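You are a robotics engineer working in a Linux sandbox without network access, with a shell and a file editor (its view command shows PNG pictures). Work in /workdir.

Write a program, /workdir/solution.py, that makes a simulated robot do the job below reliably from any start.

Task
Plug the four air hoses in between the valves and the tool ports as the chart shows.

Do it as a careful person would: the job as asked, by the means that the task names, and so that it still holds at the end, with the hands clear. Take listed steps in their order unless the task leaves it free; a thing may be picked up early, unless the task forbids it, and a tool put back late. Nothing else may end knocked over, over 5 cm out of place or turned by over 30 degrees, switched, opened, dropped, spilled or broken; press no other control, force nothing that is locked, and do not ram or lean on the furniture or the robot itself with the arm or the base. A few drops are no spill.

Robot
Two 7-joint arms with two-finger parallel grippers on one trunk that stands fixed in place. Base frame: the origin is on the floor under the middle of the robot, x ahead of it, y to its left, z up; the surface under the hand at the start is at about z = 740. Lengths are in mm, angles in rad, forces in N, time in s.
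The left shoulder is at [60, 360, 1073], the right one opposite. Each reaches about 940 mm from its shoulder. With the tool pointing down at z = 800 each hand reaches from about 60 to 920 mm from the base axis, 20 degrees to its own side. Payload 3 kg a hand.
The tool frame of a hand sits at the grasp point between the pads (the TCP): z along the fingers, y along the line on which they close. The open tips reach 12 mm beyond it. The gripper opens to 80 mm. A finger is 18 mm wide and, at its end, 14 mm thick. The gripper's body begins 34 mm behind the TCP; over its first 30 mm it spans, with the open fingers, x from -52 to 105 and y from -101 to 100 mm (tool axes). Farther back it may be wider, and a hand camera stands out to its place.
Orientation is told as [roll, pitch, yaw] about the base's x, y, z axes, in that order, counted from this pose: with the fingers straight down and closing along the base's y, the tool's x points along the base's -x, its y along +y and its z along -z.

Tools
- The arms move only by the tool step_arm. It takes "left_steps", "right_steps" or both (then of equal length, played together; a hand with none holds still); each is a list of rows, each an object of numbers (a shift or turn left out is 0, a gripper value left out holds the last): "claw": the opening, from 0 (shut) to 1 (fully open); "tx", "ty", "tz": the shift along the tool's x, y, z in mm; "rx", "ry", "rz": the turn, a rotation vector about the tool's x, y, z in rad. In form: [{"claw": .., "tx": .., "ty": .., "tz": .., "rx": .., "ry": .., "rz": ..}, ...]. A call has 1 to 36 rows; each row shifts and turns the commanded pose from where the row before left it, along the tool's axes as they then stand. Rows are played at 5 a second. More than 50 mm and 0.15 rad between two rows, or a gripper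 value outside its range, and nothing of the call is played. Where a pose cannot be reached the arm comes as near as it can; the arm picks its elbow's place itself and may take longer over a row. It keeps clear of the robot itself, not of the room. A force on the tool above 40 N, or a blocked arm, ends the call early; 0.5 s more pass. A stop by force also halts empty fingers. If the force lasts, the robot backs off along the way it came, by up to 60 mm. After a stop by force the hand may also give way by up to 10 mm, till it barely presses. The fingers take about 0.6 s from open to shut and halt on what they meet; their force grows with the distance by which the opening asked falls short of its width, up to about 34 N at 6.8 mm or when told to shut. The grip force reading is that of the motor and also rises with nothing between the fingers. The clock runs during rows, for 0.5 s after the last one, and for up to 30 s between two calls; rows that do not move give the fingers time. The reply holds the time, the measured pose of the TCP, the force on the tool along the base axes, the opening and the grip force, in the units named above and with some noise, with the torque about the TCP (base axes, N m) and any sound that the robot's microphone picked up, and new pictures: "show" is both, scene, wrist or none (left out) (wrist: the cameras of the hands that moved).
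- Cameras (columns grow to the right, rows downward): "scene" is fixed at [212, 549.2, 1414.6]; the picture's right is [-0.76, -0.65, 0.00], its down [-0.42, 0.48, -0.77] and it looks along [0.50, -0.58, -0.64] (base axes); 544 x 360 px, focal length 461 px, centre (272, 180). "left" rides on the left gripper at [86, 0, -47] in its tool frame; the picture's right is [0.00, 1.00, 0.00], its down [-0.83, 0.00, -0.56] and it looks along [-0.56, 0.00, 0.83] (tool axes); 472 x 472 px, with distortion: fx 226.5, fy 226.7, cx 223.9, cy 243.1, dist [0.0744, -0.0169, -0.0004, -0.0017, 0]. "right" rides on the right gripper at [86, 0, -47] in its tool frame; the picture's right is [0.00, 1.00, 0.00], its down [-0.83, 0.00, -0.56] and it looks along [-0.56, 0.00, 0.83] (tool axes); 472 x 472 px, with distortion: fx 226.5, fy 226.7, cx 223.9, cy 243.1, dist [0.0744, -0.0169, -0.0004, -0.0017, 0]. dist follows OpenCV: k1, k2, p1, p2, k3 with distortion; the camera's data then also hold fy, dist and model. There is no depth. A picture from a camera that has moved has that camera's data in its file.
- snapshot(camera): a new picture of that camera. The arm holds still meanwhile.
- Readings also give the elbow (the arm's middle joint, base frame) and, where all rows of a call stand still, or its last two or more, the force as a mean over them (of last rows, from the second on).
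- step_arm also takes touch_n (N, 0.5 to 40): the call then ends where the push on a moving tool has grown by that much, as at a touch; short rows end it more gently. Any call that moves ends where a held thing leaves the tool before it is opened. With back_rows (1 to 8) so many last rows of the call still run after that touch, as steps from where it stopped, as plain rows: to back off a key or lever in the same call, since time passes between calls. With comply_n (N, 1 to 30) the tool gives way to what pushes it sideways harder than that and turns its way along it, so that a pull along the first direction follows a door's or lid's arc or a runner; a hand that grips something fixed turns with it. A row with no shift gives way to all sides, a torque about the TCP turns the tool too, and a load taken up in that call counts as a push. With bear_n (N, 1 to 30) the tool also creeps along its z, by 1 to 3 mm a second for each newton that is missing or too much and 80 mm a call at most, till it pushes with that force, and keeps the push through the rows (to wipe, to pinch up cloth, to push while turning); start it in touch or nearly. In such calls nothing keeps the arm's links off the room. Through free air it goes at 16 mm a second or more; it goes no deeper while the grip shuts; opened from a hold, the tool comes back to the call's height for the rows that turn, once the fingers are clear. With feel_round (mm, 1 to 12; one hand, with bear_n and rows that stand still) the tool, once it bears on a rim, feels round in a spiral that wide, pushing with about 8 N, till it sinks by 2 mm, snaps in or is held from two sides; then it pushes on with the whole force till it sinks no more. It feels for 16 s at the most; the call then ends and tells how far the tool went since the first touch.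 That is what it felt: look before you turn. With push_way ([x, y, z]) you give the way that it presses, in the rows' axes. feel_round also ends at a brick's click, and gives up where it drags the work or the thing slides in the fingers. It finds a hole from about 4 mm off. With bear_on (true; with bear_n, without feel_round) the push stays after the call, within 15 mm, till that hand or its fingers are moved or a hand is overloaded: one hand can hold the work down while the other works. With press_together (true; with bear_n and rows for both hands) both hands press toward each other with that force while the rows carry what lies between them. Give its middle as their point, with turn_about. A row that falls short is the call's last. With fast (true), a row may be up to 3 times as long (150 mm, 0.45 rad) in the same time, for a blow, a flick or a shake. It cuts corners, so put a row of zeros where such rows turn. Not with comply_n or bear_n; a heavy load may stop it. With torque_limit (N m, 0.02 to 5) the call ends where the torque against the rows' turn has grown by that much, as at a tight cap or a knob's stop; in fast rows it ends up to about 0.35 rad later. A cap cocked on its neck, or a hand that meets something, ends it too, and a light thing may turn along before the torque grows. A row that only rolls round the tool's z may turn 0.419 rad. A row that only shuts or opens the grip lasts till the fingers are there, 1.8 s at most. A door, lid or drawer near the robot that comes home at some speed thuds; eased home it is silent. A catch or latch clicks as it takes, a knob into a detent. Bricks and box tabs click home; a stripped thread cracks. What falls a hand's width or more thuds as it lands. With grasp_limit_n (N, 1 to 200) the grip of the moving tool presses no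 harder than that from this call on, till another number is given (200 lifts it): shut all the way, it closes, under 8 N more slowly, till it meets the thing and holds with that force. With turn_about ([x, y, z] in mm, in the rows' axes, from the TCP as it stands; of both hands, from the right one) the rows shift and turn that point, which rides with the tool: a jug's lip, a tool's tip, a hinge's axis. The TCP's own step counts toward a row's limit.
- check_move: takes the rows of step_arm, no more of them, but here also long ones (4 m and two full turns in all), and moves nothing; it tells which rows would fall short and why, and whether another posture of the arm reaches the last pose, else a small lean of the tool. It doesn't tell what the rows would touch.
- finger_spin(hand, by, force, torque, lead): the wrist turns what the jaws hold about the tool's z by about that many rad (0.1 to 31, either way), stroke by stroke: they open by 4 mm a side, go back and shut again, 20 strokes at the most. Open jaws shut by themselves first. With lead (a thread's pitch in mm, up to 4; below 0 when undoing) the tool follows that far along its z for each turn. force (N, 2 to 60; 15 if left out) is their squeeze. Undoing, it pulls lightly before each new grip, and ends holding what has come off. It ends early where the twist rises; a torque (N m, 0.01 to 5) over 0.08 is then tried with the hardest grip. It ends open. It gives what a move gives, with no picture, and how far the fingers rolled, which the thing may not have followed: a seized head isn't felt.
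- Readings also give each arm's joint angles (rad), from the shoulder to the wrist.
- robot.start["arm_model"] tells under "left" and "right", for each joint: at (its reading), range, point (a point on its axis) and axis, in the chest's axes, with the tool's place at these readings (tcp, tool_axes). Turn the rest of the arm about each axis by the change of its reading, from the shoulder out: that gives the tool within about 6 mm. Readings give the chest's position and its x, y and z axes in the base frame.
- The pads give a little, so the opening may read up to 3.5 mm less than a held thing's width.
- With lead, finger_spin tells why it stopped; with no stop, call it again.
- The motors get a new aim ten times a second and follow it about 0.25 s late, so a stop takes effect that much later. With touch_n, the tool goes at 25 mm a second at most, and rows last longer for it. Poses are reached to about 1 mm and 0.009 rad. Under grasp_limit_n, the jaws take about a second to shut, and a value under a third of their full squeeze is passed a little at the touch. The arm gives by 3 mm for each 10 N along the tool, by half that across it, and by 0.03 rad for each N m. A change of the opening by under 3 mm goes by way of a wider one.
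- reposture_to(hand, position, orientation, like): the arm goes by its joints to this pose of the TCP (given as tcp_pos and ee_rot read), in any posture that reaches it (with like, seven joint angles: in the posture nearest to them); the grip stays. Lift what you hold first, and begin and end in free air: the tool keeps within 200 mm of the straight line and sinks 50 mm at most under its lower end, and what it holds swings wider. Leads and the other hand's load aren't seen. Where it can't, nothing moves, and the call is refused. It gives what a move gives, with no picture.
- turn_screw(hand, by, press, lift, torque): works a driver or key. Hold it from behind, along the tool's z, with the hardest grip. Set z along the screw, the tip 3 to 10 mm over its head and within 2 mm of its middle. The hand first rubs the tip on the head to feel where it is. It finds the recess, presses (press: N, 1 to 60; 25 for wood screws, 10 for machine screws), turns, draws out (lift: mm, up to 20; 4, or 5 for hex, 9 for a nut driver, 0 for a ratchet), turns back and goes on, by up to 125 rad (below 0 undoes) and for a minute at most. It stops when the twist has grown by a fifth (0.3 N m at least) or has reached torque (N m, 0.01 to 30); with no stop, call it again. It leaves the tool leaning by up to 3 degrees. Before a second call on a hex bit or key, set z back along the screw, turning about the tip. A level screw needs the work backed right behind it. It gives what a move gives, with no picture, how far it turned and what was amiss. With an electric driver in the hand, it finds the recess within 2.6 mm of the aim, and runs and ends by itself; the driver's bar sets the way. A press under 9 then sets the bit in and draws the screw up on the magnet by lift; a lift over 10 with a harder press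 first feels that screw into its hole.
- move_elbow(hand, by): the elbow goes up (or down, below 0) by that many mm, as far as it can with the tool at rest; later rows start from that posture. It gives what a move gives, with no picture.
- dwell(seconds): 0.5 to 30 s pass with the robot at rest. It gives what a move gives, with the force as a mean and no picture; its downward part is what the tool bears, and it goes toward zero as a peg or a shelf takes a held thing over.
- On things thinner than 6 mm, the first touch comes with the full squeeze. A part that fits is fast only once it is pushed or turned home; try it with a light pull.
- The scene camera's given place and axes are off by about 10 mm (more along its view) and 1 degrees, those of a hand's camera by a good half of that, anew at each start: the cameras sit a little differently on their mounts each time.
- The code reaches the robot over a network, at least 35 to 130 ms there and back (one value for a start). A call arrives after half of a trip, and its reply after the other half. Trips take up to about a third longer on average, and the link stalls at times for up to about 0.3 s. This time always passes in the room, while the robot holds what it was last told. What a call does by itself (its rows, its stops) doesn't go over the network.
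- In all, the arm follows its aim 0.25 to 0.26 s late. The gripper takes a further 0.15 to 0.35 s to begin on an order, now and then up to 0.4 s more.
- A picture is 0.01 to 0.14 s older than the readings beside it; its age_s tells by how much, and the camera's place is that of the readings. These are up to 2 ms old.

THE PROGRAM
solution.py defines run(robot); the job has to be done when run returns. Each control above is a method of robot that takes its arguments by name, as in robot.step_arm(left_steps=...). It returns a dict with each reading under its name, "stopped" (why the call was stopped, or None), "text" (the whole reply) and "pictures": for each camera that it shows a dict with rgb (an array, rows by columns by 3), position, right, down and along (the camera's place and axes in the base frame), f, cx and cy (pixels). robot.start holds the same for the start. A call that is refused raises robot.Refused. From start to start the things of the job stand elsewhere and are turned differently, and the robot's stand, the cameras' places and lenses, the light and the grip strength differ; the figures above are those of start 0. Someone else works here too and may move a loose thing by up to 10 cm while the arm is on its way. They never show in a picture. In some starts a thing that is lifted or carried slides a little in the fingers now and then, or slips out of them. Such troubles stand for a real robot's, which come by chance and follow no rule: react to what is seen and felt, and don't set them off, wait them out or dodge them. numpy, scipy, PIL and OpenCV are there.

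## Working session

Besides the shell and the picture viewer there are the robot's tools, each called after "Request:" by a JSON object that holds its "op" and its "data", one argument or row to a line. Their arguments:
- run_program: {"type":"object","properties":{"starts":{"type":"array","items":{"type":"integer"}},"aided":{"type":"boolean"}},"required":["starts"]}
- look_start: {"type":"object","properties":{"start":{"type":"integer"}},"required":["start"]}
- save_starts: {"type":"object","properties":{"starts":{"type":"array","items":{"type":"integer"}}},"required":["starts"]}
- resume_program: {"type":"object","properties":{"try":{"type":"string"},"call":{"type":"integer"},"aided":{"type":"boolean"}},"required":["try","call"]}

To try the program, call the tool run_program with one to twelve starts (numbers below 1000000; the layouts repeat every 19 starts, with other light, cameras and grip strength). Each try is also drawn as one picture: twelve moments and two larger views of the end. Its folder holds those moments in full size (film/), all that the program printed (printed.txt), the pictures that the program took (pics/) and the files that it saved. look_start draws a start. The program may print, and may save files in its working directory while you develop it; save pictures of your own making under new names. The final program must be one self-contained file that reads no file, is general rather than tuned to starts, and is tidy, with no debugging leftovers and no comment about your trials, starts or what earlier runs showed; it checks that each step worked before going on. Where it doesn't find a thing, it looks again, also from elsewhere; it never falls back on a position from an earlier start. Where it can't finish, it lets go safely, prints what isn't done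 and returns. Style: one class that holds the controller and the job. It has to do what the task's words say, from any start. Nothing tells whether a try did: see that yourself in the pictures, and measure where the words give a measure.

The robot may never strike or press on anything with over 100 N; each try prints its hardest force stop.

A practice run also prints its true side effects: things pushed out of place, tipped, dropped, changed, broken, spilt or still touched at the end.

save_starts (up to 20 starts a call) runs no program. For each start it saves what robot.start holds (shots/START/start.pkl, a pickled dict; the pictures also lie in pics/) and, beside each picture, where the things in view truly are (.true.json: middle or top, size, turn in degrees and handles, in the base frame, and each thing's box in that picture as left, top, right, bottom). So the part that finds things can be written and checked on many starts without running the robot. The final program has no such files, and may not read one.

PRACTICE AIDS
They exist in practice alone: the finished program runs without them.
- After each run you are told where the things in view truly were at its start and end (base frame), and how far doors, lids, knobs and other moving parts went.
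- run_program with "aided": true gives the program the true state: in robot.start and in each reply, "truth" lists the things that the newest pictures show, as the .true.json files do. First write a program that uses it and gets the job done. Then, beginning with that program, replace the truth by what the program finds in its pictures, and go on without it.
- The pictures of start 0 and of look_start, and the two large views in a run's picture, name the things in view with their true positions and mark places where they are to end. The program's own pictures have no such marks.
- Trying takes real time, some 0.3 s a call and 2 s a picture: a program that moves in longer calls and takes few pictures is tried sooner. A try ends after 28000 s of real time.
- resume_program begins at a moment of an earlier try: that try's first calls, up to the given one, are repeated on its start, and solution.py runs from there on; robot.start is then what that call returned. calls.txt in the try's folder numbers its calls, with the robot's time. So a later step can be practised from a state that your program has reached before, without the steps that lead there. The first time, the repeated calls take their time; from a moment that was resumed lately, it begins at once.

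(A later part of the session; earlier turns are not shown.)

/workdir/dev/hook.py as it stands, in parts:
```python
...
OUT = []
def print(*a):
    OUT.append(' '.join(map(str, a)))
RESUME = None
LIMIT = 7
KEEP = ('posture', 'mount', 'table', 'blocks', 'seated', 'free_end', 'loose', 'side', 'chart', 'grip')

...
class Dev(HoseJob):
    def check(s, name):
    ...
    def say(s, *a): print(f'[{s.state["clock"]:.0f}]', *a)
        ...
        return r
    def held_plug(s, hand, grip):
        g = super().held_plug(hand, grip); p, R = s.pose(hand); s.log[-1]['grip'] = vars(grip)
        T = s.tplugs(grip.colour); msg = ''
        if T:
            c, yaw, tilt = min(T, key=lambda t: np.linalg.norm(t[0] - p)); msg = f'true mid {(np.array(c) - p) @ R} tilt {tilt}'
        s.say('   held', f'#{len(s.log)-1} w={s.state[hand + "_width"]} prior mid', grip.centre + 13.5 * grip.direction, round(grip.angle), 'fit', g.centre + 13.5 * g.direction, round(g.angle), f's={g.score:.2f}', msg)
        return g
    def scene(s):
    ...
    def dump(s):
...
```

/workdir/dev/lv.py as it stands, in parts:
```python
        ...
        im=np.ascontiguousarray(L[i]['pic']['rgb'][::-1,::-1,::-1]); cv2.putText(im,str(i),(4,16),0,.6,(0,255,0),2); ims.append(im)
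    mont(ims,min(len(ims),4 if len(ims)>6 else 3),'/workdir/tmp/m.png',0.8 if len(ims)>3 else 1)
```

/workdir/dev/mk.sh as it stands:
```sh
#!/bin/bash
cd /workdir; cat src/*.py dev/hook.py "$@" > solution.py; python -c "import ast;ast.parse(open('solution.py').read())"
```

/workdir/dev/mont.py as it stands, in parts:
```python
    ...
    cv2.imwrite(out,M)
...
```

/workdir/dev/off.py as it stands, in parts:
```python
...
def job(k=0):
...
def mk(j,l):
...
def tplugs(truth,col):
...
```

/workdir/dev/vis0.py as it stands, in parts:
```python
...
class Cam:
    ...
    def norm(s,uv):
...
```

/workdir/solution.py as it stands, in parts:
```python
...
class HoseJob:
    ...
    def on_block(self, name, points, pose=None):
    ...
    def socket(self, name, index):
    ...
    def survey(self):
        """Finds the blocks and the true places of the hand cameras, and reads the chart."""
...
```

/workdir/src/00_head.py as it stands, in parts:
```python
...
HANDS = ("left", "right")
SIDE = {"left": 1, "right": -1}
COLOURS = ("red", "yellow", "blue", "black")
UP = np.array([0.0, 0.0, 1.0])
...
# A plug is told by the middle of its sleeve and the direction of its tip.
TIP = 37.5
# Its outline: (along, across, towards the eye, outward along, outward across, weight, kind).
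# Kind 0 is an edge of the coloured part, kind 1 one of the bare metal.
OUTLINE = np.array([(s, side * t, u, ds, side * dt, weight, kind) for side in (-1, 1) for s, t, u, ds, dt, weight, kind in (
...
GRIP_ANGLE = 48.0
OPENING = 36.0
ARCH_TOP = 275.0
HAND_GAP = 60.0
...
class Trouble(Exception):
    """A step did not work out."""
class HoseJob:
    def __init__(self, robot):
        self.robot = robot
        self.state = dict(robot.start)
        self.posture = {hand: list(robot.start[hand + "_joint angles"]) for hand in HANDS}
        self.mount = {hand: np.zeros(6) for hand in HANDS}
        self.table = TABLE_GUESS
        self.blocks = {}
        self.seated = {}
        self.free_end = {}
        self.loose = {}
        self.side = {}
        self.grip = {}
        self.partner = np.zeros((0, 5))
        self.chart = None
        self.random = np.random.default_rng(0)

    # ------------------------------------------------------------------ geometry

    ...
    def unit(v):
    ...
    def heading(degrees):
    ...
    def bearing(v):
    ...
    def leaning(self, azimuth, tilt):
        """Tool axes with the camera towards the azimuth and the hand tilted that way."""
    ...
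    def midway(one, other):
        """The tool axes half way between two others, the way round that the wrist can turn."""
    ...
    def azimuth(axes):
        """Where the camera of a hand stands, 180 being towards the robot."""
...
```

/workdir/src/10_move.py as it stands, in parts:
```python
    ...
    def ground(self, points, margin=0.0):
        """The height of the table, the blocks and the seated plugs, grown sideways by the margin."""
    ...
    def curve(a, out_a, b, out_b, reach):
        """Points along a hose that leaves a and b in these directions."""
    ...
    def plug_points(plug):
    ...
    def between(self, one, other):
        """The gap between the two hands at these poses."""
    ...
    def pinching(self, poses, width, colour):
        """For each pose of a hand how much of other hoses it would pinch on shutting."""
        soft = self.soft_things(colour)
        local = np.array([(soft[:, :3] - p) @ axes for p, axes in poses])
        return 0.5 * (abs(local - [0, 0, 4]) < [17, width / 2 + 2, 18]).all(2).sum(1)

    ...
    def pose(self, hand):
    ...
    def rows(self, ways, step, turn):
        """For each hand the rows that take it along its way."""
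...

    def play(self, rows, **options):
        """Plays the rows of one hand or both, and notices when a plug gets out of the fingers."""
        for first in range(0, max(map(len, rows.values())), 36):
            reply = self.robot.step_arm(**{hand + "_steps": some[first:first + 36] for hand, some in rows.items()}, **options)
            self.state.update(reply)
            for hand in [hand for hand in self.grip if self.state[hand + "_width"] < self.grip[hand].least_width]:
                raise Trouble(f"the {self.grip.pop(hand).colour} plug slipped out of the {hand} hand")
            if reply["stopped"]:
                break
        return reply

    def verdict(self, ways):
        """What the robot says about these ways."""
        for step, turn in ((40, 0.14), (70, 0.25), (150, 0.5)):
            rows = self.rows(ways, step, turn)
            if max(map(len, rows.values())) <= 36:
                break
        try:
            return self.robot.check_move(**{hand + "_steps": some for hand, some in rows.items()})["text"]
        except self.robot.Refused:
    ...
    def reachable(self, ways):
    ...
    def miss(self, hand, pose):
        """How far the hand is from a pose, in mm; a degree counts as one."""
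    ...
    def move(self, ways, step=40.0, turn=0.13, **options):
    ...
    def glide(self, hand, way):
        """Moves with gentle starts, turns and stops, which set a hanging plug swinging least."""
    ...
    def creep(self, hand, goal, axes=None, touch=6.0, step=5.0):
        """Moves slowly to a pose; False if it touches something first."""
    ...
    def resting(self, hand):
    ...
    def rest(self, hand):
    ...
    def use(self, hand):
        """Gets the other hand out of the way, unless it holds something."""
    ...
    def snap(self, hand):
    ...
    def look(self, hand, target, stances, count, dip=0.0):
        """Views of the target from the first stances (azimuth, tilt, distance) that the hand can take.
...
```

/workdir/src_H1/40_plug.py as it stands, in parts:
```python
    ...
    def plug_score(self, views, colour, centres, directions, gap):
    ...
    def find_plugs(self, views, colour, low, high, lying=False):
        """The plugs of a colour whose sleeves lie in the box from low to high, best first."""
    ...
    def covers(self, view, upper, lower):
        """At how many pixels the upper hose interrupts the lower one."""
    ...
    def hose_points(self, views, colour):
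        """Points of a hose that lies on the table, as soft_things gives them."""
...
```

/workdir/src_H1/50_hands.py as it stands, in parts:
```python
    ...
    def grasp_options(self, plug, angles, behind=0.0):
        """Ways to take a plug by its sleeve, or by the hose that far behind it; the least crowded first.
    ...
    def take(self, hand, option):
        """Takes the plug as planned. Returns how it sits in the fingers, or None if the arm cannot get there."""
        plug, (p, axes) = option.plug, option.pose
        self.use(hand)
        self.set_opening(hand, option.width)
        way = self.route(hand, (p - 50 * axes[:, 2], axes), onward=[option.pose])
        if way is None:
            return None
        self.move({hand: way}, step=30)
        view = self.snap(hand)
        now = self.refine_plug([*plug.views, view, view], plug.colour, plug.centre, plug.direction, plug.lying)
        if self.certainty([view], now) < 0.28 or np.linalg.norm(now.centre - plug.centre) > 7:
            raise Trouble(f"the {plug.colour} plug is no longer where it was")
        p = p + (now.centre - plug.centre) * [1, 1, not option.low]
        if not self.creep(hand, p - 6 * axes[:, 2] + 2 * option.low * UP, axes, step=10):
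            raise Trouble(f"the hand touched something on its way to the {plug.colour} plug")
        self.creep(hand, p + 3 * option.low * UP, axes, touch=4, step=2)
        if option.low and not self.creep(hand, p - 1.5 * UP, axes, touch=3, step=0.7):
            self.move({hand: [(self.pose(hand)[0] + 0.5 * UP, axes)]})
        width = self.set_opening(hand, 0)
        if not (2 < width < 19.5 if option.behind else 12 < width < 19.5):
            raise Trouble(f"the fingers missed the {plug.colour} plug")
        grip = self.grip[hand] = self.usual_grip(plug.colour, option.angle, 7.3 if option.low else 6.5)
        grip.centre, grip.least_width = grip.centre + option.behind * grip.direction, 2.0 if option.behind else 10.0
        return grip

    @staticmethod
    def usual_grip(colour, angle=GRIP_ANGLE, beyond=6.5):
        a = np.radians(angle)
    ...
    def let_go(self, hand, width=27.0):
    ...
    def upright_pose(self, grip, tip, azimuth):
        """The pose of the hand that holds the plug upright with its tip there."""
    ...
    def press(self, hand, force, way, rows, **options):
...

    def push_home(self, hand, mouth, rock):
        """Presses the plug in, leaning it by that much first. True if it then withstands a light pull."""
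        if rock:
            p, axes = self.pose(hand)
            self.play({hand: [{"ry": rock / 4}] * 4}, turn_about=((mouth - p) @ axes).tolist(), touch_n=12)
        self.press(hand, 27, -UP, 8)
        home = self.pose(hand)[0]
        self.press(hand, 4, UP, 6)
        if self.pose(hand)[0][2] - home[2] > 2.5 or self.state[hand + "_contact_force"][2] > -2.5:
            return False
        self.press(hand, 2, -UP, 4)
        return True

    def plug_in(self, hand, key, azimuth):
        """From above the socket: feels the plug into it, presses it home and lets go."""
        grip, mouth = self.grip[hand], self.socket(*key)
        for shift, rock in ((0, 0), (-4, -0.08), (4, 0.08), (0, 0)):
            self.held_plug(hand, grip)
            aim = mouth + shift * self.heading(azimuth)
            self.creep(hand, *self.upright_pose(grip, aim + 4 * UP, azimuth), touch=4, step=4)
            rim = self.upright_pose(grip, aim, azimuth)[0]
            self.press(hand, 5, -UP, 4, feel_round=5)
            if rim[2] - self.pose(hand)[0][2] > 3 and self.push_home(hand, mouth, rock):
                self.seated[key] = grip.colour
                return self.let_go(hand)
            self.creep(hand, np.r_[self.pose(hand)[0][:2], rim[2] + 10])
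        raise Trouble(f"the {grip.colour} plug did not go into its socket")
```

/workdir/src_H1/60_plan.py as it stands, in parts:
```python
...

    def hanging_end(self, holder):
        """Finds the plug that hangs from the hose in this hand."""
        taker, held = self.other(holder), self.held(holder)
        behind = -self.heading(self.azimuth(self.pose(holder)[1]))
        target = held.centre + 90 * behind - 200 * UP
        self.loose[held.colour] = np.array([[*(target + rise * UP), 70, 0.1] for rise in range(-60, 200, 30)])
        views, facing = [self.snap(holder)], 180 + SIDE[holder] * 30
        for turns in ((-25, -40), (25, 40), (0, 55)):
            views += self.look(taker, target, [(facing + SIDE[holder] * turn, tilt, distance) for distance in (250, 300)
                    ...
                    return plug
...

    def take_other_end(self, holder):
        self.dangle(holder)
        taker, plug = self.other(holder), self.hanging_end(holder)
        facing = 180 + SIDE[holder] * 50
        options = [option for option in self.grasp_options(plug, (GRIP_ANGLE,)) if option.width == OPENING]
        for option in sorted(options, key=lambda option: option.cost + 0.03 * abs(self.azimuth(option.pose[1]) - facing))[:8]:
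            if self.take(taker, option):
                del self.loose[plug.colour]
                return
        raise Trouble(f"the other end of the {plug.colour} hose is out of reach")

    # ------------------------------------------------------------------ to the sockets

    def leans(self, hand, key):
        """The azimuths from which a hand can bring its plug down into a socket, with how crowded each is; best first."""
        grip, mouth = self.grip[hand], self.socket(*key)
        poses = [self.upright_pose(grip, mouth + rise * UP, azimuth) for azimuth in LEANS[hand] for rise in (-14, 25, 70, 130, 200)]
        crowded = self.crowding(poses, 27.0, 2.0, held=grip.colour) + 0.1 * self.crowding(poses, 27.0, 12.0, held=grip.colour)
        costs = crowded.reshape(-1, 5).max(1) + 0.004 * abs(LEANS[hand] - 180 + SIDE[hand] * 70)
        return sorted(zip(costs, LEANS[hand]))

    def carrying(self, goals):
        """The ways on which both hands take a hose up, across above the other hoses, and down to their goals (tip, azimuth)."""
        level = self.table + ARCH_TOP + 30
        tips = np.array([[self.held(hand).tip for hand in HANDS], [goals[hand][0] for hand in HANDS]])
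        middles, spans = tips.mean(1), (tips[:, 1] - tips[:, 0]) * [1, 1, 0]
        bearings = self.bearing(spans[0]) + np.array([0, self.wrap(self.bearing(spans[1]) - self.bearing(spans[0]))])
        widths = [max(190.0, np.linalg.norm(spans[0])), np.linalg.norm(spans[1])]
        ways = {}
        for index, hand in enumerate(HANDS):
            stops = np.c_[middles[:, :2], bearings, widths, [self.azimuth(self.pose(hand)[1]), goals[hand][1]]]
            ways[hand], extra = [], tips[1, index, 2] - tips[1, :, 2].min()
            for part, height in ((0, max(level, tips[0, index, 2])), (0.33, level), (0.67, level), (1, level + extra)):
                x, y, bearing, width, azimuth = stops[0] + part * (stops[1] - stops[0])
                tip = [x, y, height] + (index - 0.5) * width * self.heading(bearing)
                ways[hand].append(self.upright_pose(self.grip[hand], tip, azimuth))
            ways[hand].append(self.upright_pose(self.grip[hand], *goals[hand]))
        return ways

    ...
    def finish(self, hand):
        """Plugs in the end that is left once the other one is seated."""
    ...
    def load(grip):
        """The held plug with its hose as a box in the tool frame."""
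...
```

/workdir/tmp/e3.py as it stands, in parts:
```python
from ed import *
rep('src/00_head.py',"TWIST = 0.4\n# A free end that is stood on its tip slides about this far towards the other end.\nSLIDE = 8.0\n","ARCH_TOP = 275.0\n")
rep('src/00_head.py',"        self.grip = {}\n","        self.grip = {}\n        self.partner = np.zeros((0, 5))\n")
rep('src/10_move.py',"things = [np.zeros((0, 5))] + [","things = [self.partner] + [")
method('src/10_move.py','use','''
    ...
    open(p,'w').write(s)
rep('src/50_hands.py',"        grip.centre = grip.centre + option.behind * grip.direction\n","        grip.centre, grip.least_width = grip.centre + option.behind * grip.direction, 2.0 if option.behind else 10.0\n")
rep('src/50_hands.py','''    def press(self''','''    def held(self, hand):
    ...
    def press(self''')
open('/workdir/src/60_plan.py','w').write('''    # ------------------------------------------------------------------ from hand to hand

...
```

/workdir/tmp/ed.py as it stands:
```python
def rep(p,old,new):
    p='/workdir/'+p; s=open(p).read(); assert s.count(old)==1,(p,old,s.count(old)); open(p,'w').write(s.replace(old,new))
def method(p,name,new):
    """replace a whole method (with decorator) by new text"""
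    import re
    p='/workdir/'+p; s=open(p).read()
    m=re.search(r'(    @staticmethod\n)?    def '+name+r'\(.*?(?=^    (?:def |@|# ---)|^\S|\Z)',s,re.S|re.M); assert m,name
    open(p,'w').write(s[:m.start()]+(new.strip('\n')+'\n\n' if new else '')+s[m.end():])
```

```bash
cd /workdir
grep -h snap runs/026_start0/out.txt | cut -c1-150 | head -12; grep -ho "\['[a-z ]*'[a-z', ]*\]" runs/02[67]*/out.txt | grep -vE "left|right" | sort | uniq -c
cat > tmp/t9.py <<'F'
import sys; sys.path.insert(0,'/workdir/dev')
from off import *
E=[]
for r in ('027_start1','027_start2','027_start3','027_start4'):
    D=pickle.load(open(f'/workdir/runs/{r}/log.pkl','rb')); j,S=job(); j.mount=D['mount']; j.blocks=D['blocks']; j.table=D['table']
    for i,l in enumerate(D['log']):
        if 'grip' not in l: continue
        v=mk(j,l); p,R=v.tool; g=Record(**l['grip']); u=j.usual_grip(g.colour)
        T=tplugs(l['st'].get('truth',[]),g.colour)
        if not T: continue
        c,d=min(T,key=lambda t:np.linalg.norm(t[0]-p))
        if np.linalg.norm(c-p)>30: continue
        c=(c-p)@R; d=d@R; basis=np.array([u.direction,[0,1,0],np.cross([0,1,0],u.direction)])
        x=np.stack(np.meshgrid(np.arange(-12,16,.5),np.arange(-2,2.1,.5),np.arange(-4,4.1,1)),-1).reshape(-1,3)
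        sc=j.plug_score([v],g.colour,p+(u.centre+x@basis)@R.T,np.tile(R@u.direction,(len(x),1)),1.0)-0.002*x[:,2]**2
        b=x[sc.argmax()]; t=basis@(c-u.centre)
        E.append([*(b-t),*t,sc.max(),np.degrees(np.arctan2(d[0],d[2])),l['cam']=='left'])
E=np.array(E); print(len(E)); print('err mean',E[:,:3].mean(0),'sd',E[:,:3].std(0),'max',abs(E[:,:3]).max(0)); print('true mean',E[:,3:6].mean(0),'sd',E[:,3:6].std(0),E[:,3:6].min(0),E[:,3:6].max(0)); print('score',np.percentile(E[:,6],[0,10,50]),'angle',np.percentile(E[:,7],[0,5,25,50,75,95,100]))
F
python tmp/t9.py
```

```text
[231]     left {'bear_n': 27} [649.5  45.8 812.3] F [-4.4, 2.5, 25.4] snap 
[261]     right {'bear_n': 27} [763.  -16.4 814. ] F [-10.1, -3.4, 26.5] snap 
[387]     right {'bear_n': 27} [761.6 -95.  811.8] F [-9.9, -1.7, 25.9] snap 
[415]     left {'bear_n': 27} [ 646.  -137.9  816.1] F [-6.4, 5.5, 26.6] snap 
[482] SLIP {'left': (array([632.1, 220.5, 832.5]), 0.0, [-0.4, -0.2, 0.9])} stopped in row 8 (left hand): the held thing left the tool; the commanded 
[573]     left {'bear_n': 27} [647.  -78.9 814. ] F [-5.0, 3.9, 28.2] snap 
[603]     right {'bear_n': 27} [ 765.8 -172.9  814.9] F [-9.9, -1.2, 26.8] snap 
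[689] SLIP {'left': (array([ 763.6,   70.6, 1085.4]), 0.2, [1.1, 0.1, 0.3]), 'right': (array([ 595. ,  -19.2, 1105.9]), 14.9, [-0.2, -0.1, -0.3])} sto
[779]     left {'bear_n': 27} [763.3  70.1 812.8] F [-10.4, 2.2, 28.1] snap 
[806]     right {'bear_n': 27} [646.4 -19.8 812.6] F [-3.1, -4.0, 24.9] snap 
106
err mean [-0.27 -0.15  1.15] sd [1.08 1.84 2.29] max [8.1 9.4 9.5]
true mean [ 0.16  0.17 -1.7 ] sd [1.76 1.27 2.21] [ -3.    -2.54 -11.5 ] [7.1  9.4  3.86]
score [0.25 0.28 0.34] angle [-13.81  47.44  48.1   49.01  50.98  64.15  74.96]
```

```bash
cd /workdir; sed -i 's/^        E.append(.*/&\n        if abs(E[-1][7]-48)>5 or abs(b-t)[0]>1.8: print(r,i,l["tag"],l["st"]["clock"],l["st"][l["cam"]+"_width"],np.array(E[-1][:8]).round(1))/' tmp/t9.py; python tmp/t9.py | head -30
```

```text
027_start1 28 handover 216.6 14.9 [-0.8 -4.8  2.3  0.8  2.8 -3.3  0.4 63. ]
027_start1 48 handover 412.9 15.1 [-0.5 -3.7  2.3  1.5  1.7 -2.3  0.4 63.8]
027_start1 73 handover 646.1 14.5 [-0.7 -0.6  3.1  1.7 -0.4 -6.1  0.3 54.3]
027_start1 93 handover 847.4 14.7 [-2.   1.   4.1  2.  -1.  -3.1  0.3 63.2]
027_start2 24 handover 187.2 14.7 [-0.3 -0.9  2.5  0.8  1.9 -4.5  0.3 61.8]
027_start2 44 handover 399.4 15.1 [-1.  -1.1  2.   1.   2.1 -4.   0.3 62.9]
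027_start2 64 handover 604.1 14.8 [-0.4  0.5  1.1  0.9 -1.  -2.1  0.3 64.5]
027_start2 77 handover 750.0 15.4 [-0.1  2.4  3.9 -0.4 -2.4 -3.9  0.3 63.2]
027_start3 135 handover 1289.3 14.5 [-1.9  0.3  0.7 -0.1 -0.3 -0.7  0.4 50. ]
027_start3 136 handover 1290.4 14.6 [-0.7 -3.7  7.6  5.2  2.7 -8.6  0.4 67.8]
027_start3 141  1341.1 14.6 [ 0.4 -1.5  2.9  3.6  0.5 -2.9  0.4 53.3]
027_start3 160 handover 1527.6 14.6 [-0.6 -3.4  4.1 -0.9  1.9 -6.1  0.3 60.3]
027_start3 173 handover 1655.8 14.9 [-1.1  1.7  3.4  0.1 -1.7 -4.4  0.3 65.3]
027_start3 193 handover 1866.7 15.1 [-1.1  2.   3.   2.1 -2.  -4.   0.3 62.4]
027_start4 39 handover 333.6 14.9 [-0.8 -0.3 -0.8 -0.2  0.3 -0.2  0.4 53.1]
027_start4 40 handover 334.8 15.2 [ 0.4 -1.   5.2 -1.9  2.  -7.2  0.3 60.6]
027_start4 45 handover 398.8 15.2 [ -8.1  -9.4  -5.9   7.1   9.4   3.9   0.4 -13.8]
027_start4 46 handover 400.0 15.0 [  0.1   1.4   9.5   0.4  -1.4 -11.5   0.3  75. ]
027_start4 48 above 413.4 15.0 [ 2.8 -1.8  8.7 -0.3 -0.2 -5.7  0.3 48.4]
027_start4 50  449.4 15.0 [ 2.6  1.9  6.7 -0.6 -0.4 -5.7  0.3 48.8]
027_start4 62 handover 574.7 15.0 [-0.7 -0.8  4.7  0.2  2.3 -4.7  0.3 60.6]
027_start4 81 handover 764.6 15.4 [-0.9  3.5  2.8  0.4 -2.5 -1.8  0.4 64.3]
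027_start4 101 handover 969.4 15.2 [-1.5  2.5  4.   3.  -2.  -4.   0.3 65.9]
106
err mean [-0.27 -0.15  1.15] sd [1.08 1.84 2.29] max [8.1 9.4 9.5]
true mean [ 0.16  0.17 -1.7 ] sd [1.76 1.27 2.21] [ -3.    -2.54 -11.5 ] [7.1  9.4  3.86]
score [0.25 0.28 0.34] angle [-13.81  47.44  48.1   49.01  50.98  64.15  74.96]
```

```bash
cd /workdir; cp -r src src_H2; cat > tmp/e1.py <<'F'
import sys; sys.path.insert(0,'/workdir/tmp')
from ed import *
rep('src/00_head.py','''        self.chart = None
''','''        self.chart = None
        self.colour = None
        self.snapped = False
''')
method('src/10_move.py','play','''
    def play(self, rows, **options):
        """Plays the rows of one hand or both, and notices when a plug snaps in or slips."""
        for first in range(0, max(map(len, rows.values())), 36):
            reply = self.robot.step_arm(**{hand + "_steps": some[first:first + 36] for hand, some in rows.items()}, **options)
            self.state.update(reply)
            self.snapped |= "snap" in (reply.get("heard") or "")
            for hand, grip in list(self.grip.items()):
                width = self.state[hand + "_width"]
                if width < 2:
                    del self.grip[hand]
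                    raise Trouble(f"the {grip.colour} plug slipped out of the {hand} hand")
                if width < 10 and grip.ready:
                    grip.ready = False
                    raise Trouble(f"the {grip.colour} plug slid in the {hand} hand")
            if reply["stopped"]:
                break
        return reply
''')
method('src/40_plug.py','held_plug','''
    def check_grip(self, hand):
        """Looks how far the plug has slid along itself in the fingers."""
        grip, view, (p, axes) = self.grip[hand], self.snap(hand), self.pose(hand)
        usual, basis = self.usual_grip(grip.colour).centre, np.array([grip.direction, [0, 1, 0], np.cross([0, 1, 0], grip.direction)])
        shifts = np.stack(np.meshgrid(np.arange(-12, 16, 0.5), np.arange(-2, 2.1, 0.5), np.arange(-4, 4.1)), -1).reshape(-1, 3)
        scores = self.plug_score([view], grip.colour, p + (usual + shifts @ basis) @ axes.T,
                                 np.tile(axes @ grip.direction, (len(shifts), 1)), 1.0) - 0.002 * shifts[:, 2] ** 2
        if scores.max() > 0.2:
            grip.centre = grip.centre + (shifts[scores.argmax(), 0] + (usual - grip.centre) @ grip.direction) * grip.direction
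''')
rep('src/00_head.py','return 0.5 * (abs(local','return 1.2 * (abs(local')
rep('src/50_hands.py','''        grip.centre, grip.least_width = grip.centre + option.behind * grip.direction, 2.0 if option.behind else 10.0
''','''        grip.centre, grip.ready = grip.centre + option.behind * grip.direction, option.angle == GRIP_ANGLE and not option.behind
''')
rep('src/50_hands.py','''        """Takes the plug as planned. Returns how it sits in the fingers, or None if the arm cannot get there."""''','''        """Takes the plug as planned; False if the arm cannot get there. Only a ready grip is fit for plugging in."""''')
rep('src/50_hands.py','''        if way is None:
            return None
''','''        if way is None:
            return False
''')
rep('src/50_hands.py','''        return grip

    @staticmethod
    def usual_grip''','''        self.loose.pop(plug.colour, None)
        return True

    @staticmethod
    def usual_grip''')
method('src/50_hands.py','push_home','''
    def push_home(self, hand, mouth):
        """Presses the plug in and rocks it where it sticks. True if it is home and withstands a light pull."""
        self.press(hand, 27, -UP, 8)
        for axis, turn in [(axis, turn) for axis, size in (("ry", 0.09), ("rx", 0.06)) for turn in (-size, size, size, -size)]:
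            if not self.snapped:
                p, axes = self.pose(hand)
                self.play({hand: [{axis: turn / 4}] * 4 + [{}] * 2}, bear_n=24, push_way=(-UP @ axes).tolist(),
                          turn_about=((mouth - p) @ axes).tolist())
        home = self.pose(hand)[0]
        self.press(hand, 4, UP, 6)
        if self.pose(hand)[0][2] - home[2] > 3 or self.state[hand + "_contact_force"][2] > -2.5:
            return False
        self.press(hand, 2, -UP, 4)
        if not self.snapped:
            self.check_grip(hand)
        return self.snapped or self.held(hand).tip[2] < mouth[2] - STEM + 2
''')
method('src/50_hands.py','plug_in','''
    def plug_in(self, hand, key, azimuth):
        """From above the socket: feels the plug into it, presses it home and lets go."""
        grip, mouth = self.grip[hand], self.socket(*key)
        for shift in (0, -4, 4, 0, -8, 8):
            self.check_grip(hand)
            aim, self.snapped = mouth + shift * self.heading(azimuth), False
            self.creep(hand, *self.upright_pose(grip, aim + 4 * UP, azimuth), touch=4, step=4)
            self.press(hand, 5, -UP, 4, feel_round=5)
            if self.held(hand).tip[2] < mouth[2] - 3 and self.push_home(hand, mouth):
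                self.seated[key] = grip.colour
                return self.let_go(hand)
            self.creep(hand, self.pose(hand)[0] + (mouth[2] + 10 - self.held(hand).tip[2]) * UP, touch=10)
        raise Trouble(f"the {grip.colour} plug did not go into its socket")
''')
rep('src/00_head.py','TIP = 37.5\n','TIP = 37.5\nSTEM = 14.0\n')
F
python tmp/e1.py
cat > src/55_table.py <<'F'
    # ------------------------------------------------------------------ from the table

    def scan(self, hand, y, colours, lying=True):
        """Looks over the table this far to the left of the blocks' middle. Returns the views and the loose plugs by colour."""
        middle = self.on_block("port", [0, y, 5])
        views = self.look(hand, middle, [(180 - SIDE[hand] * turn, tilt, distance + further) for further in (0, 130) for turn, tilt, distance in (
            (0, -15, 310), (-35, -5, 310), (35, -10, 330), (0, 0, 380), (-60, 0, 350))], 2)
        found = {}
        for colour in colours if views else ():
            plugs = [plug for plug in self.find_plugs(views, colour, middle - [200, 220, -3], middle + [200, 220, 18 if lying else 90], lying)
                     if plug.score > (0.4 if lying else 0.46) and plug.centre[2] > self.ground(plug.centre)][:2]
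            if plugs:
                found[colour], self.side[colour] = plugs, HANDS[int(plugs[0].centre[1] < self.blocks["port"][1])]
                self.loose[colour] = np.concatenate([self.hose_points(views, colour), *map(self.plug_points, plugs)])
        return views, found

    def search(self, colour, colours):
        """Looks where the hose was last seen, then everywhere else. Returns the hand that found it, its views and the plugs."""
        near = self.side.get(colour, HANDS[0])
        for hand, y, lying in ((near, 320, True), (near, 260, False), (near, 40, False), (self.other(near), 320, True),
                               (self.other(near), 260, False), (self.other(near), 40, False), (near, 430, False)):
            views, found = self.scan(hand, SIDE[hand] * y, colours, lying)
            if colour in found:
                return hand, views, found
        raise Trouble(f"the {colour} hose was not found")

    def rank(self, colour):
        """Inner ports first, the furthest from the hose first: the hand needs the row beside a port free."""
        port = self.chart[colour]["port"]
        return 10 * (port in (0, 3)) + (port if self.side.get(colour) == "right" else 3 - port) / 3

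    def pick_up(self, colours):
        """Takes whichever of the hoses that are due lies freest: by a plug and ready to plug in if it can, else from above."""
        self.colour = min(colours, key=self.rank)
        hand, views, found = self.search(self.colour, colours)
        options = []
        for colour, plugs in found.items():
            covered = any(sum(self.covers(view, other, colour) - 2 * self.covers(view, colour, other) for view in views) > 6
                          for other in set(found) - {colour})
            for plug in plugs:
                inner = any(SIDE[hand] * (twin.centre - plug.centre) @ np.cross(UP, plug.direction) < -1 for twin in plugs)
                for angles, behind, bother in (((GRIP_ANGLE,), 0, 0), ((90, 75, 105, 270), 0, 2.5), ((90, 270), 20, 4.5), ((90, 270), 40, 5)):
                    for option in self.grasp_options(plug, angles, behind)[:2]:
                        option.cost += bother + 4 * covered + 0.8 * inner + self.rank(colour) + 1.5 * self.random.random() * (self.troubles > 0)
                        options.append(option)
        for option in sorted(options, key=lambda option: option.cost)[:14]:
            self.colour = option.plug.colour
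            if self.take(hand, option):
                return
        raise Trouble(f"the {self.colour} hose is out of reach")

F
cat > tmp/e2.py <<'F'
import sys; sys.path.insert(0,'/workdir/tmp')
from ed import *
method('src/60_plan.py','dangle','''
    def holding(self, grip, azimuth, slope):
        """Tool axes in which the plug's tip points that many degrees from straight down, towards the azimuth."""
        if grip.angle > 180:
            return self.leaning(azimuth + 180, slope + grip.angle - 360)
        return self.leaning(azimuth, grip.angle - slope)

    def hangs_free(self, holder):
        p = self.pose(holder)[0]
        return abs(p[1] - self.blocks["port"][1]) > 190 and p[2] > self.table + 345

    def dangle(self, holder):
        """Lifts a hose until its other plug hangs beside the blocks, towards the other hand."""
        grip, (p, axes) = self.grip[holder], self.pose(holder)
        goal = self.on_block("port", [-10, SIDE[holder] * 345, 400])
        if self.ground(p, 30) > self.table or SIDE[holder] * (goal[1] - p[1]) > 200:
            level = self.table + ARCH_TOP + 260
            stops = [np.r_[p[:2], level], np.r_[goal[:2], level]]
        else:
            stops = [np.r_[goal[0], p[1], max(p[2], goal[2] - 30)], goal]
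        tilt = np.degrees(np.arcsin(-axes[2, 0]))
        self.use(holder)
        for lean, turn, slope in itertools.product((-15, 0, tilt), (90, 65, 40), (GRIP_ANGLE, 75)):
            lifted, final = self.leaning(self.azimuth(axes), lean), self.holding(grip, 180 - SIDE[holder] * turn, slope)
            up, over = [(p + 20 * UP, axes), (stops[0], lifted)], [(np.mean(stops, 0), self.midway(lifted, final)), (stops[1], final), (goal, final)]
            if self.reachable({holder: up + over}):
                self.glide(holder, up)
                return self.glide(holder, over)
        raise Trouble(f"the {holder} hand cannot lift the hose")

    def settle(self, holder):
        """Waits until the hanging plug is still, and returns a view of it."""
        view = self.snap(holder)
        for _ in range(6):
            self.state.update(self.robot.dwell(seconds=2.3))
            last, view = view, self.snap(holder)
            change = cv2.GaussianBlur(view.rgb.astype(np.float32) - last.rgb, (0, 0), 1.5)
            if (abs(change - np.median(change, (0, 1))).max(2) > 14).sum() < 25:
                break
        return view
''')
method('src/60_plan.py','hanging_end','''
    def hanging_end(self, holder, target=None):
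        """Finds the plug that hangs from the hose in this hand."""
        taker, held = self.other(holder), self.held(holder)
        if target is None:
            behind = -self.unit(held.direction * [1, 1, 0] + 0.3 * self.heading(self.azimuth(self.pose(holder)[1])))
            target = held.centre + 90 * behind - (200 + 80 * min(0, held.direction[2] + 0.67)) * UP
        self.loose[held.colour] = np.array([[*(target + rise * UP), 70, 0.1] for rise in range(-60, 200, 30)])
        across = SIDE[holder] * (held.centre[1] - self.blocks["port"][1]) < 0
        views, facing, tilts = [self.settle(holder)], 180 + SIDE[holder] * (55 if across else 30), (40, 55) if across else (15, 30)
        for turns in ((-25, -40, -10), (25, 40, 15), (0, 55)):
            views += self.look(taker, target, [(facing + SIDE[holder] * turn, tilt, distance) for distance in (250, 300)
                                               for turn in turns for tilt in tilts], 1, dip=10)
            for plug in self.find_plugs(views, held.colour, target - [140, 140, 130], target + [140, 140, 170]) if len(views) > 2 else ():
                if plug.score > 0.45 and plug.direction[2] < -0.5 and np.linalg.norm(plug.centre - held.centre) > 30:
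                    hose = self.curve(plug.centre - 10 * plug.direction, -plug.direction, held.centre, -held.direction, 140)
                    self.loose[held.colour] = np.r_[self.plug_points(plug), np.c_[hose, np.tile([3.0, 0.15], (len(hose), 1))]]
                    return plug
        return None
''')
method('src/60_plan.py','take_other_end','''
    def take_other_end(self, holder):
        """The free hand takes the plug that hangs from the hose; the holder brings it to where that is easy."""
        if not self.hangs_free(holder):
            self.dangle(holder)
        taker, plug, target = self.other(holder), None, None
        side = np.sign(self.pose(holder)[0][1] - self.blocks["port"][1])
        spot = self.on_block("port", [-60, side * 255, 230] if side == SIDE[holder] else [-25, side * 330, 250])
        facing = 180 + SIDE[holder] * (50 if side == SIDE[holder] else 70)
        for _ in range(2):
            plug = self.hanging_end(holder, target)
            options = [option for option in self.grasp_options(plug, (GRIP_ANGLE,)) if option.width == OPENING] if plug else []
            for option in sorted(options, key=lambda option: option.cost + 0.03 * abs(self.azimuth(option.pose[1]) - facing))[:6]:
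                if option.cost < 4 and abs(self.azimuth(option.pose[1]) - facing) < 45 and self.take(taker, option):
                    return
            self.use(holder)
            p, axes = self.pose(holder)
            shift = spot - plug.centre if plug else self.random.uniform(-30, 30, 3)
            shift = next((part * shift for part in (1, 0.6, 0.3) if self.reachable({holder: [(p + part * shift, axes)]})), 0 * shift)
            self.glide(holder, [(p + shift, axes)])
            target = plug.centre + shift if plug else None
        raise Trouble(f"the other end of the {self.colour} hose could not be taken")

    def hand_over(self, giver):
        """Lets the plug that is not held ready hang down from the other hand, to take it anew."""
        keeper = self.other(giver)
        (p, axes), there = self.pose(keeper), self.pose(giver)[0]
        place, away = np.r_[p[:2], max(p[2], self.table + 390)], self.bearing(there - p)
        self.partner = np.zeros((0, 5))
        for turn, slope, out in itertools.product((90, 65), (20, GRIP_ANGLE), (160, 200)):
            goals = {keeper: (place, self.holding(self.grip[keeper], self.azimuth(axes), 0)),
                     giver: (place + out * self.heading(away) - 40 * UP, self.holding(self.grip[giver], 180 - SIDE[giver] * turn, slope))}
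            ways = {hand: [goal] for hand, goal in goals.items()}
            if self.between(*goals.values()) > HAND_GAP and self.reachable(ways):
                self.move(ways, step=15, turn=0.08)
                break
        self.let_go(giver, OPENING)
''')
rep('src/00_head.py','''        self.colour = None
''','''        self.colour = None
        self.troubles = 0
''')
F
python tmp/e2.py
cat > src/70_job.py <<'F'
    # ------------------------------------------------------------------ the job

    def connected(self, colour):
        return all(key in self.seated for key in self.chart[colour].items())

    def advance(self, colours):
        """Does the next step, whatever state the hose at hand is in."""
        hands, started = list(self.grip), self.colour in colours and self.colour in self.seated.values()
        if len(hands) == 2:
            for hand in hands:
                if not self.grip[hand].ready:
                    return self.hand_over(hand)
            first = self.carry(self.colour)
            self.plug_in(first, self.grip[first].key, self.grip[first].azimuth)
        elif hands and not started:
            self.take_other_end(hands[0])
        elif hands and self.grip[hands[0]].ready:
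            self.finish(hands[0])
        elif started:
            raise RuntimeError("regain")
        else:
            self.pick_up(colours)

    def recover(self):
        """Backs off the hands that hold nothing."""
        for hand in set(HANDS) - set(self.grip):
            if self.miss(hand, self.resting(hand)) > 50:
                self.let_go(hand, max(27.0, self.state[hand + "_width"]))

    def run(self):
        self.survey()
        for hand in HANDS[::-1]:
            self.scan(hand, SIDE[hand] * 320, COLOURS)
        self.work()

    def work(self):
        while colours := [colour for colour in COLOURS if not self.connected(colour)]:
            seated = len(self.seated)
            try:
                self.advance(colours)
            except (Trouble, self.robot.Refused) as trouble:
                print(f"Trying again: {trouble}")
                self.troubles += 1
                self.recover()
            if len(self.seated) > seated:
                self.troubles = 0
        for hand in HANDS:
            self.rest(hand)
F
python - <<'F'
import sys; sys.path.insert(0,'/workdir/tmp')
from ed import *
method('dev/hook.py','held_plug','''
    def check_grip(s, hand):
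        g = s.grip[hand]; super().check_grip(hand); p, R = s.pose(hand); s.log[-1]['grip'] = dict(vars(g))
        T = s.tplugs(g.colour); msg = ''
        if T:
            c, yaw, tilt = min(T, key=lambda t: np.linalg.norm(t[0] - p)); e = (np.array(c) - p) @ R - g.centre - 13.5 * g.direction
            msg = f'err along {e @ g.direction:.1f} across {e @ np.cross([0, 1, 0], g.direction):.1f} tilt {tilt}'
        s.say('   held', f'#{len(s.log)-1} w={s.state[hand + "_width"]} slid', round(float((g.centre - s.usual_grip('').centre) @ g.direction), 1), msg)
''')
rep('dev/hook.py',"'chart', 'grip')","'chart', 'grip', 'colour')")
F
cat > dev/x2.py <<'F'
    def scan(s, hand, y, colours, lying=True):
        V, F = super().scan(hand, y, colours, lying)
        cov = {a[:3] + '>' + b[:3]: sum(s.covers(v, a, b) for v in V) for a in F for b in F if a != b}
        s.say('scan', hand, y, lying, [v.index for v in V], {c: [(p.centre.round().tolist(), round(s.bearing(p.direction)), round(float(p.score), 2)) for p in P] for c, P in F.items()}, cov)
        return V, F
    def take(s, hand, o):
        t = s.state['clock']; msg = ('take', hand, o.plug.colour, o.pose[0].round(), 'az', round(s.azimuth(o.pose[1])), 'tilt', round(np.degrees(np.arccos(-o.pose[1][2, 2]))), 'w', o.width, 'angle', o.angle, 'behind', o.behind, 'cost', round(o.cost, 1))
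        s.say(*msg); n = len(OUT) - 1; ok = super().take(hand, o)
        if not ok: OUT[n] += ' unreachable'
        return ok
    def settle(s, holder):
        t = s.state['clock']; v = super().settle(holder); s.waited = round(s.state['clock'] - t); return v
    def hanging_end(s, holder, target=None):
        n = len(s.log); p = super().hanging_end(holder, target); T = s.tplugs(s.colour)
        if p: s.say('hanging', s.pose(holder)[0].round(), f'waited {s.waited} #{[v.index for v in p.views]}', (p.centre + 13.5 * p.direction).round(), 'dir', round(s.bearing(p.direction)), round(np.degrees(np.arccos(-p.direction[2]))), round(p.score, 2), [(t[0], t[2]) for t in T if np.linalg.norm(t[0] - s.pose(holder)[0]) > 40])
        else: s.say('hanging NOT FOUND', s.pose(holder)[0].round(), n, len(s.log), T)
        return p
    def hand_over(s, giver):
        super().hand_over(giver); s.say('handed over', {h: s.pose(h)[0].round() for h in HANDS}); s.scene()
    def carry(s, colour):
        f = super().carry(colour); p = s.plan
        s.say('carried', f, list(p.keys.values()), [int(g[1]) for g in p.goals.values()], 'out', p.out, 'gap', round(p.gap), 'cost', round(p.cost, 1)); return f
    def plug_in(s, hand, key, az):
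        s.say('plug_in', hand, key, az); super().plug_in(hand, key, az); s.scene()
        T = s.tplugs(s.colour); m = s.socket(*key)
        s.say('SEATED', key, s.snapped, [t[0][2] for t in T if np.linalg.norm(t[0] - m) < 30])
    def recover(s):
        s.say('RECOVER', {h: s.state[h + '_width'] for h in HANDS}); s.scene()
        s.count = getattr(s, 'count', 0) + 1
        if s.count > LIMIT: raise RuntimeError('too many')
        super().recover()
    def advance(s, colours):
        s.check(f'{s.colour} held {list(s.grip)} seated {len(s.seated)}')
        if s.state['clock'] > 2200: raise RuntimeError('too long')
        super().advance(colours)


def run(robot):
    s = Dev(robot)
    try:
        (s.work if RESUME else s.run)(); s.say('END')
    except Exception:
        print(traceback.format_exc()[-500:])
    s.scene(); s.dump(); open('out.txt', 'w').write('\n'.join(OUT) + '\n')
    builtins.print('seated', len(s.seated), [l[14:80] if l.startswith('Trying') else l[-90:] for l in OUT if l.startswith(('Trying', 'Could', 'real')) or 'Error' in l])
F
dev/mk.sh dev/x2.py; python -m pyflakes solution.py 2>&1 | head
```

```text
python3.13: No module named pyflakesTraceback (most recent call last):
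  File "/workdir/tmp/e1.py", line 38, in <module>
    rep('src/00_head.py','return 0.5 * (abs(local','return 1.2 * (abs(local')
    ~~~^^^^^^^^^^^^^^^^^^^^^^^^^^^^^^^^^^^^^^^^^^^^^^^^^^^^^^^^^^^^^^^^^^^^^^
  File "/workdir/tmp/ed.py", line 2, in rep
    p='/workdir/'+p; s=open(p).read(); assert s.count(old)==1,(p,old,s.count(old)); open(p,'w').write(s.replace(old,new))
                                              ^^^^^^^^^^^^^^^
AssertionError: ('/workdir/src/00_head.py', 'return 0.5 * (abs(local', 0)
```

Request:
{"op": "run_program", "data": {
  "starts": [5,3],
  "aided": true
}}

```text
start 5: the program ran to its end; ended at 152 s after 134 calls; force stops 0; side effects: ah blue a is still touched; ah blue b is still touched; picture: runs/030_start5/film.png
truly, at the start (base frame, mm): blue air hose middle [728.0, -342.0, 744.0]; blue hose plug middle [600.0, -331.0, 748.0], turned -63.0 degrees; blue hose plug middle [626.0, -381.0, 748.0], turned -63.0 degrees; red air hose middle [856.0, 361.0, 744.0]; red hose plug middle [734.0, 341.0, 748.0], turned -67.0 degrees; red hose plug middle [755.0, 289.0, 748.0], turned -67.0 degrees; yellow air hose middle [713.0, 179.0, 744.0]; yellow hose plug middle [599.0, 228.0, 748.0], turned -100.0 degrees; yellow hose plug middle [589.0, 173.0, 748.0], turned -100.0 degrees; black air hose middle [833.0, -297.0, 744.0]; black hose plug middle [718.0, -251.0, 748.0], turned -99.0 degrees; black hose plug middle [709.0, -306.0, 748.0], turned -99.0 degrees
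truly, at the end (base frame, mm): blue air hose middle [740.0, -288.0, 1127.0]; blue hose plug middle [715.0, -315.0, 985.0], turned -28.0 degrees; blue hose plug middle [712.0, -404.0, 1124.0], turned 0.0 degrees; red air hose middle [856.0, 361.0, 744.0]; red hose plug middle [734.0, 341.0, 748.0], turned -67.0 degrees; red hose plug middle [755.0, 289.0, 748.0], turned -67.0 degrees; yellow air hose middle [713.0, 179.0, 744.0]; yellow hose plug middle [599.0, 228.0, 748.0], turned -100.0 degrees; yellow hose plug middle [589.0, 173.0, 748.0], turned -100.0 degrees; black air hose middle [833.0, -296.0, 744.0]; black hose plug middle [718.0, -251.0, 748.0], turned -99.0 degrees; black hose plug middle [711.0, -294.0, 748.0], turned -104.0 degrees
seated 0 ["^^^^^^^^^^^^^^^^^\nAttributeError: 'types.SimpleNamespace' object has no attribute 'ready'\n", 'real 104 calls 58 checks 24 views 21']

start 3: the program ran to its end; ended at 153 s after 139 calls; force stops 0; side effects: ah black a is still touched; ah black b is still touched; picture: runs/030_start3/film.png
truly, at the start (base frame, mm): blue air hose middle [738.0, -401.0, 749.0]; blue hose plug middle [621.0, -421.0, 749.0], turned 92.0 degrees; blue hose plug middle [630.0, -450.0, 750.0], turned 123.0 degrees; red air hose middle [847.0, 216.0, 744.0]; red hose plug middle [764.0, 308.0, 748.0], turned -125.0 degrees; red hose plug middle [732.0, 262.0, 748.0], turned -125.0 degrees; yellow air hose middle [739.0, 247.0, 751.0]; yellow hose plug middle [621.0, 266.0, 748.0], turned -91.0 degrees; yellow hose plug middle [620.0, 209.0, 748.0], turned -91.0 degrees; black air hose middle [773.0, -340.0, 746.0]; black hose plug middle [695.0, -244.0, 748.0], turned -128.0 degrees; black hose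 plug middle [664.0, -282.0, 749.0], turned -131.0 degrees
truly, at the end (base frame, mm): blue air hose middle [782.0, -329.0, 749.0]; blue hose plug middle [690.0, -405.0, 749.0], turned 121.0 degrees; blue hose plug middle [711.0, -422.0, 748.0], turned 153.0 degrees; red air hose middle [847.0, 216.0, 744.0]; red hose plug middle [764.0, 308.0, 748.0], turned -125.0 degrees; red hose plug middle [732.0, 262.0, 748.0], turned -125.0 degrees; yellow air hose middle [739.0, 247.0, 751.0]; yellow hose plug middle [621.0, 266.0, 748.0], turned -91.0 degrees; yellow hose plug middle [620.0, 209.0, 748.0], turned -91.0 degrees; black air hose middle [709.0, -274.0, 1059.0]; black hose plug middle [660.0, -295.0, 884.0], turned -98.0 degrees; black hose plug middle [714.0, -402.0, 1125.0], turned -3.0 degrees
seated 0 ["^^^^^^^^^^^^^^^^^\nAttributeError: 'types.SimpleNamespace' object has no attribute 'ready'\n", 'real 115 calls 61 checks 24 views 22']
```

```bash
cd /workdir; python - <<'F'
s=open('tmp/e1.py').read()
i=s.index("rep('src/00_head.py','return 0.5")
exec("import sys; sys.path.insert(0,'/workdir/tmp')\nfrom ed import *\n"+s[i:].replace("rep('src/00_head.py','return 0.5","rep('src/10_move.py','return 0.5"))
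F
cat > dev/lint.py <<'F'
import ast,re,glob
src=''.join(open(f).read() for f in sorted(glob.glob('/workdir/src/*.py'))); t=ast.parse(src)
defs={n.name for n in ast.walk(t) if isinstance(n,ast.FunctionDef)}
store={n.attr for n in ast.walk(t) if isinstance(n,ast.Attribute) and isinstance(n.ctx,ast.Store)}
used={n.attr for n in ast.walk(t) if isinstance(n,ast.Attribute) and isinstance(n.value,ast.Name) and n.value.id=='self' and isinstance(n.ctx,ast.Load)}
names={n.id for n in ast.walk(t) if isinstance(n,ast.Name) and isinstance(n.ctx,ast.Load)}
import builtins
bound={n.id for n in ast.walk(t) if isinstance(n,ast.Name) and isinstance(n.ctx,ast.Store)}|{a.arg for n in ast.walk(t) if isinstance(n,ast.arguments) for a in n.args+n.kwonlyargs+[x for x in (n.vararg,n.kwarg) if x]}|defs|set(dir(builtins))|{(a.asname or a.name) for n in ast.walk(t) if isinstance(n,(ast.Import,ast.ImportFrom)) for a in n.names}|{n.name for n in ast.walk(t) if isinstance(n,(ast.ClassDef,ast.ExceptHandler))}
print('undefined',used-defs-store,names-bound,'unused',defs-used-names-{'__init__','run'},{x.id for n in t.body if isinstance(n,ast.Assign) for x in n.targets}-names,'lines',src.count('\n'))
F
python dev/lint.py; dev/mk.sh dev/x2.py; grep -c "\.ready" solution.py; dev/o.sh 030_start3 0 999 unreachable\ row; dev/o.sh 030_start5 60 999 "^.....   *unreach"
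```

```text
undefined set() set() unused set() set() lines 1209
5
[59] scan right -320 True [9, 10] {'blue': [([633, -421, 750], 184, 0.63), ([641, -443, 751], 216, 0.61)], 'black': [([673, -290, 748], 141, 0.71), ([704, -252, 748], 140
[73] scan left 320 True [11, 12] {'red': [([742, 255, 748], 144, 0.64), ([775, 301, 748], 143, 0.48)], 'yellow': [([632, 209, 748], 181, 0.7), ([633, 266, 748], 181, 0.67
[73] == None held [] seated 0 call 77
[87] scan right -320 True [13, 14] {'blue': [([633, -421, 750], 184, 0.63), ([641, -443, 750], 216, 0.61)], 'black': [([704, -251, 748], 140, 0.7), ([673, -289, 748], 139
[87] take right black [ 675. -291. 755.] az 139 tilt 41 w 36 angle 48 behind 0 cost 1.2
[103] == black held ['right'] seated 0 call 105
[137] hanging [ 714. -394. 1141.] waited 9 #[18, 19, 20] [ 661. -293. 884.] dir 237 19 0.55 [([661, -294, 883], 21)]
[137] take left black [ 660. -283. 899.] az 130 tilt 58 w 36 angle 48 behind 0 cost 0
[153] == black held ['right', 'left'] seated 0 call 138
 s.say('END')
 ~~~~~~~~~~~~~~~~~~~~~~~~~~~~~^^
 File "solution.py", line 1190, in run
 self.work()
 ~~~~~~~~~^^
 File "solution.py", line 1196, in work
 self.advance(colours)
 ~~~~~~~~~~~~^^^^^^^^^
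 File "solution.py", line 1309, in advance
 super().advance(colours)
 ~~~~~~~~~~~~~~~^^^^^^^^^
 File "solution.py", line 1167, in advance
 if not self.grip[hand].ready:
 ^^^^^^^^^^^^^^^^^^^^^
AttributeError: 'types.SimpleNamespace' object has no attribute 'ready'

real 115 calls 61 checks 24 views 22
[61] scan right -320 True [9, 10] {'blue': [([611, -326, 748], 208, 0.69), ([636, -376, 749], 208, 0.67)], 'black': [([730, -253, 747], 170, 0.64), ([721, -308, 748], 170
[77] scan left 320 True [11, 12] {'red': [([746, 345, 748], 203, 0.55), ([767, 294, 748], 203, 0.55)], 'yellow': [([601, 170, 748], 171, 0.72), ([611, 225, 748], 171, 0.6
[77] == None held [] seated 0 call 77
[92] scan right -320 True [13, 14] {'blue': [([636, -376, 749], 209, 0.69), ([611, -326, 748], 208, 0.68)], 'black': [([730, -253, 746], 170, 0.64), ([721, -308, 747], 17
[92] take right blue [ 639. -374. 755.] az 209 tilt 41 w 36 angle 48 behind 0 cost 0.9
[110] == blue held ['right'] seated 0 call 105
[138] hanging [ 712. -396. 1140.] waited 5 #[17, 18, 19] [ 715. -315. 984.] dir 294 30 0.59 [([716, -314, 984], 30)]
[138] take left blue [ 706. -305. 996.] az 167 tilt 72 w 36 angle 48 behind 0 cost 0
[152] == blue held ['right', 'left'] seated 0 call 133
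 s.say('END')
 ~~~~~~~~~~~~~~~~~~~~~~~~~~~~~^^
 File "solution.py", line 1190, in run
 self.work()
 ~~~~~~~~~^^
 File "solution.py", line 1196, in work
 self.advance(colours)
 ~~~~~~~~~~~~^^^^^^^^^
 File "solution.py", line 1309, in advance
 super().advance(colours)
 ~~~~~~~~~~~~~~~^^^^^^^^^
 File "solution.py", line 1167, in advance
 if not self.grip[hand].ready:
 ^^^^^^^^^^^^^^^^^^^^^
AttributeError: 'types.SimpleNamespace' object has no attribute 'ready'

real 104 calls 58 checks 24 views 21
```

```bash
cd /workdir; python - <<'F'
import sys; sys.path.insert(0,'/workdir/tmp')
from ed import *
rep('dev/x2.py',"s.say('scan', hand, y, lying, [v.index for v in V], {c: [(p.centre.round().tolist(), round(s.bearing(p.direction)), round(float(p.score), 2)) for p in P] for c, P in F.items()}, cov)",
 "s.say('scan', hand, y, lying, [v.index for v in V], cov, ' '.join(c + ' ' + ' '.join('%d,%d,%d/%d/%.2f' % (*p.centre, s.bearing(p.direction), p.score) for p in P) for c, P in F.items()))")
F
cat > dev/x3.py <<'F'

_go, _pi = Dev.grasp_options, Dev.plug_in
def go(s, plug, angles, behind=0.0):
    O = _go(s, plug, angles, behind)
    for o in O: o.cost += 6 * (plug.lying and o.angle == GRIP_ANGLE)
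    return O
def pi(s, hand, key, az):
    s.grip[hand].angle += (6, -6, 9, -9)[len(s.seated) % 4]; _pi(s, hand, key, az)
Dev.grasp_options, Dev.plug_in = go, pi
F
dev/mk.sh dev/x2.py dev/x3.py
```

```text
(no output)
```

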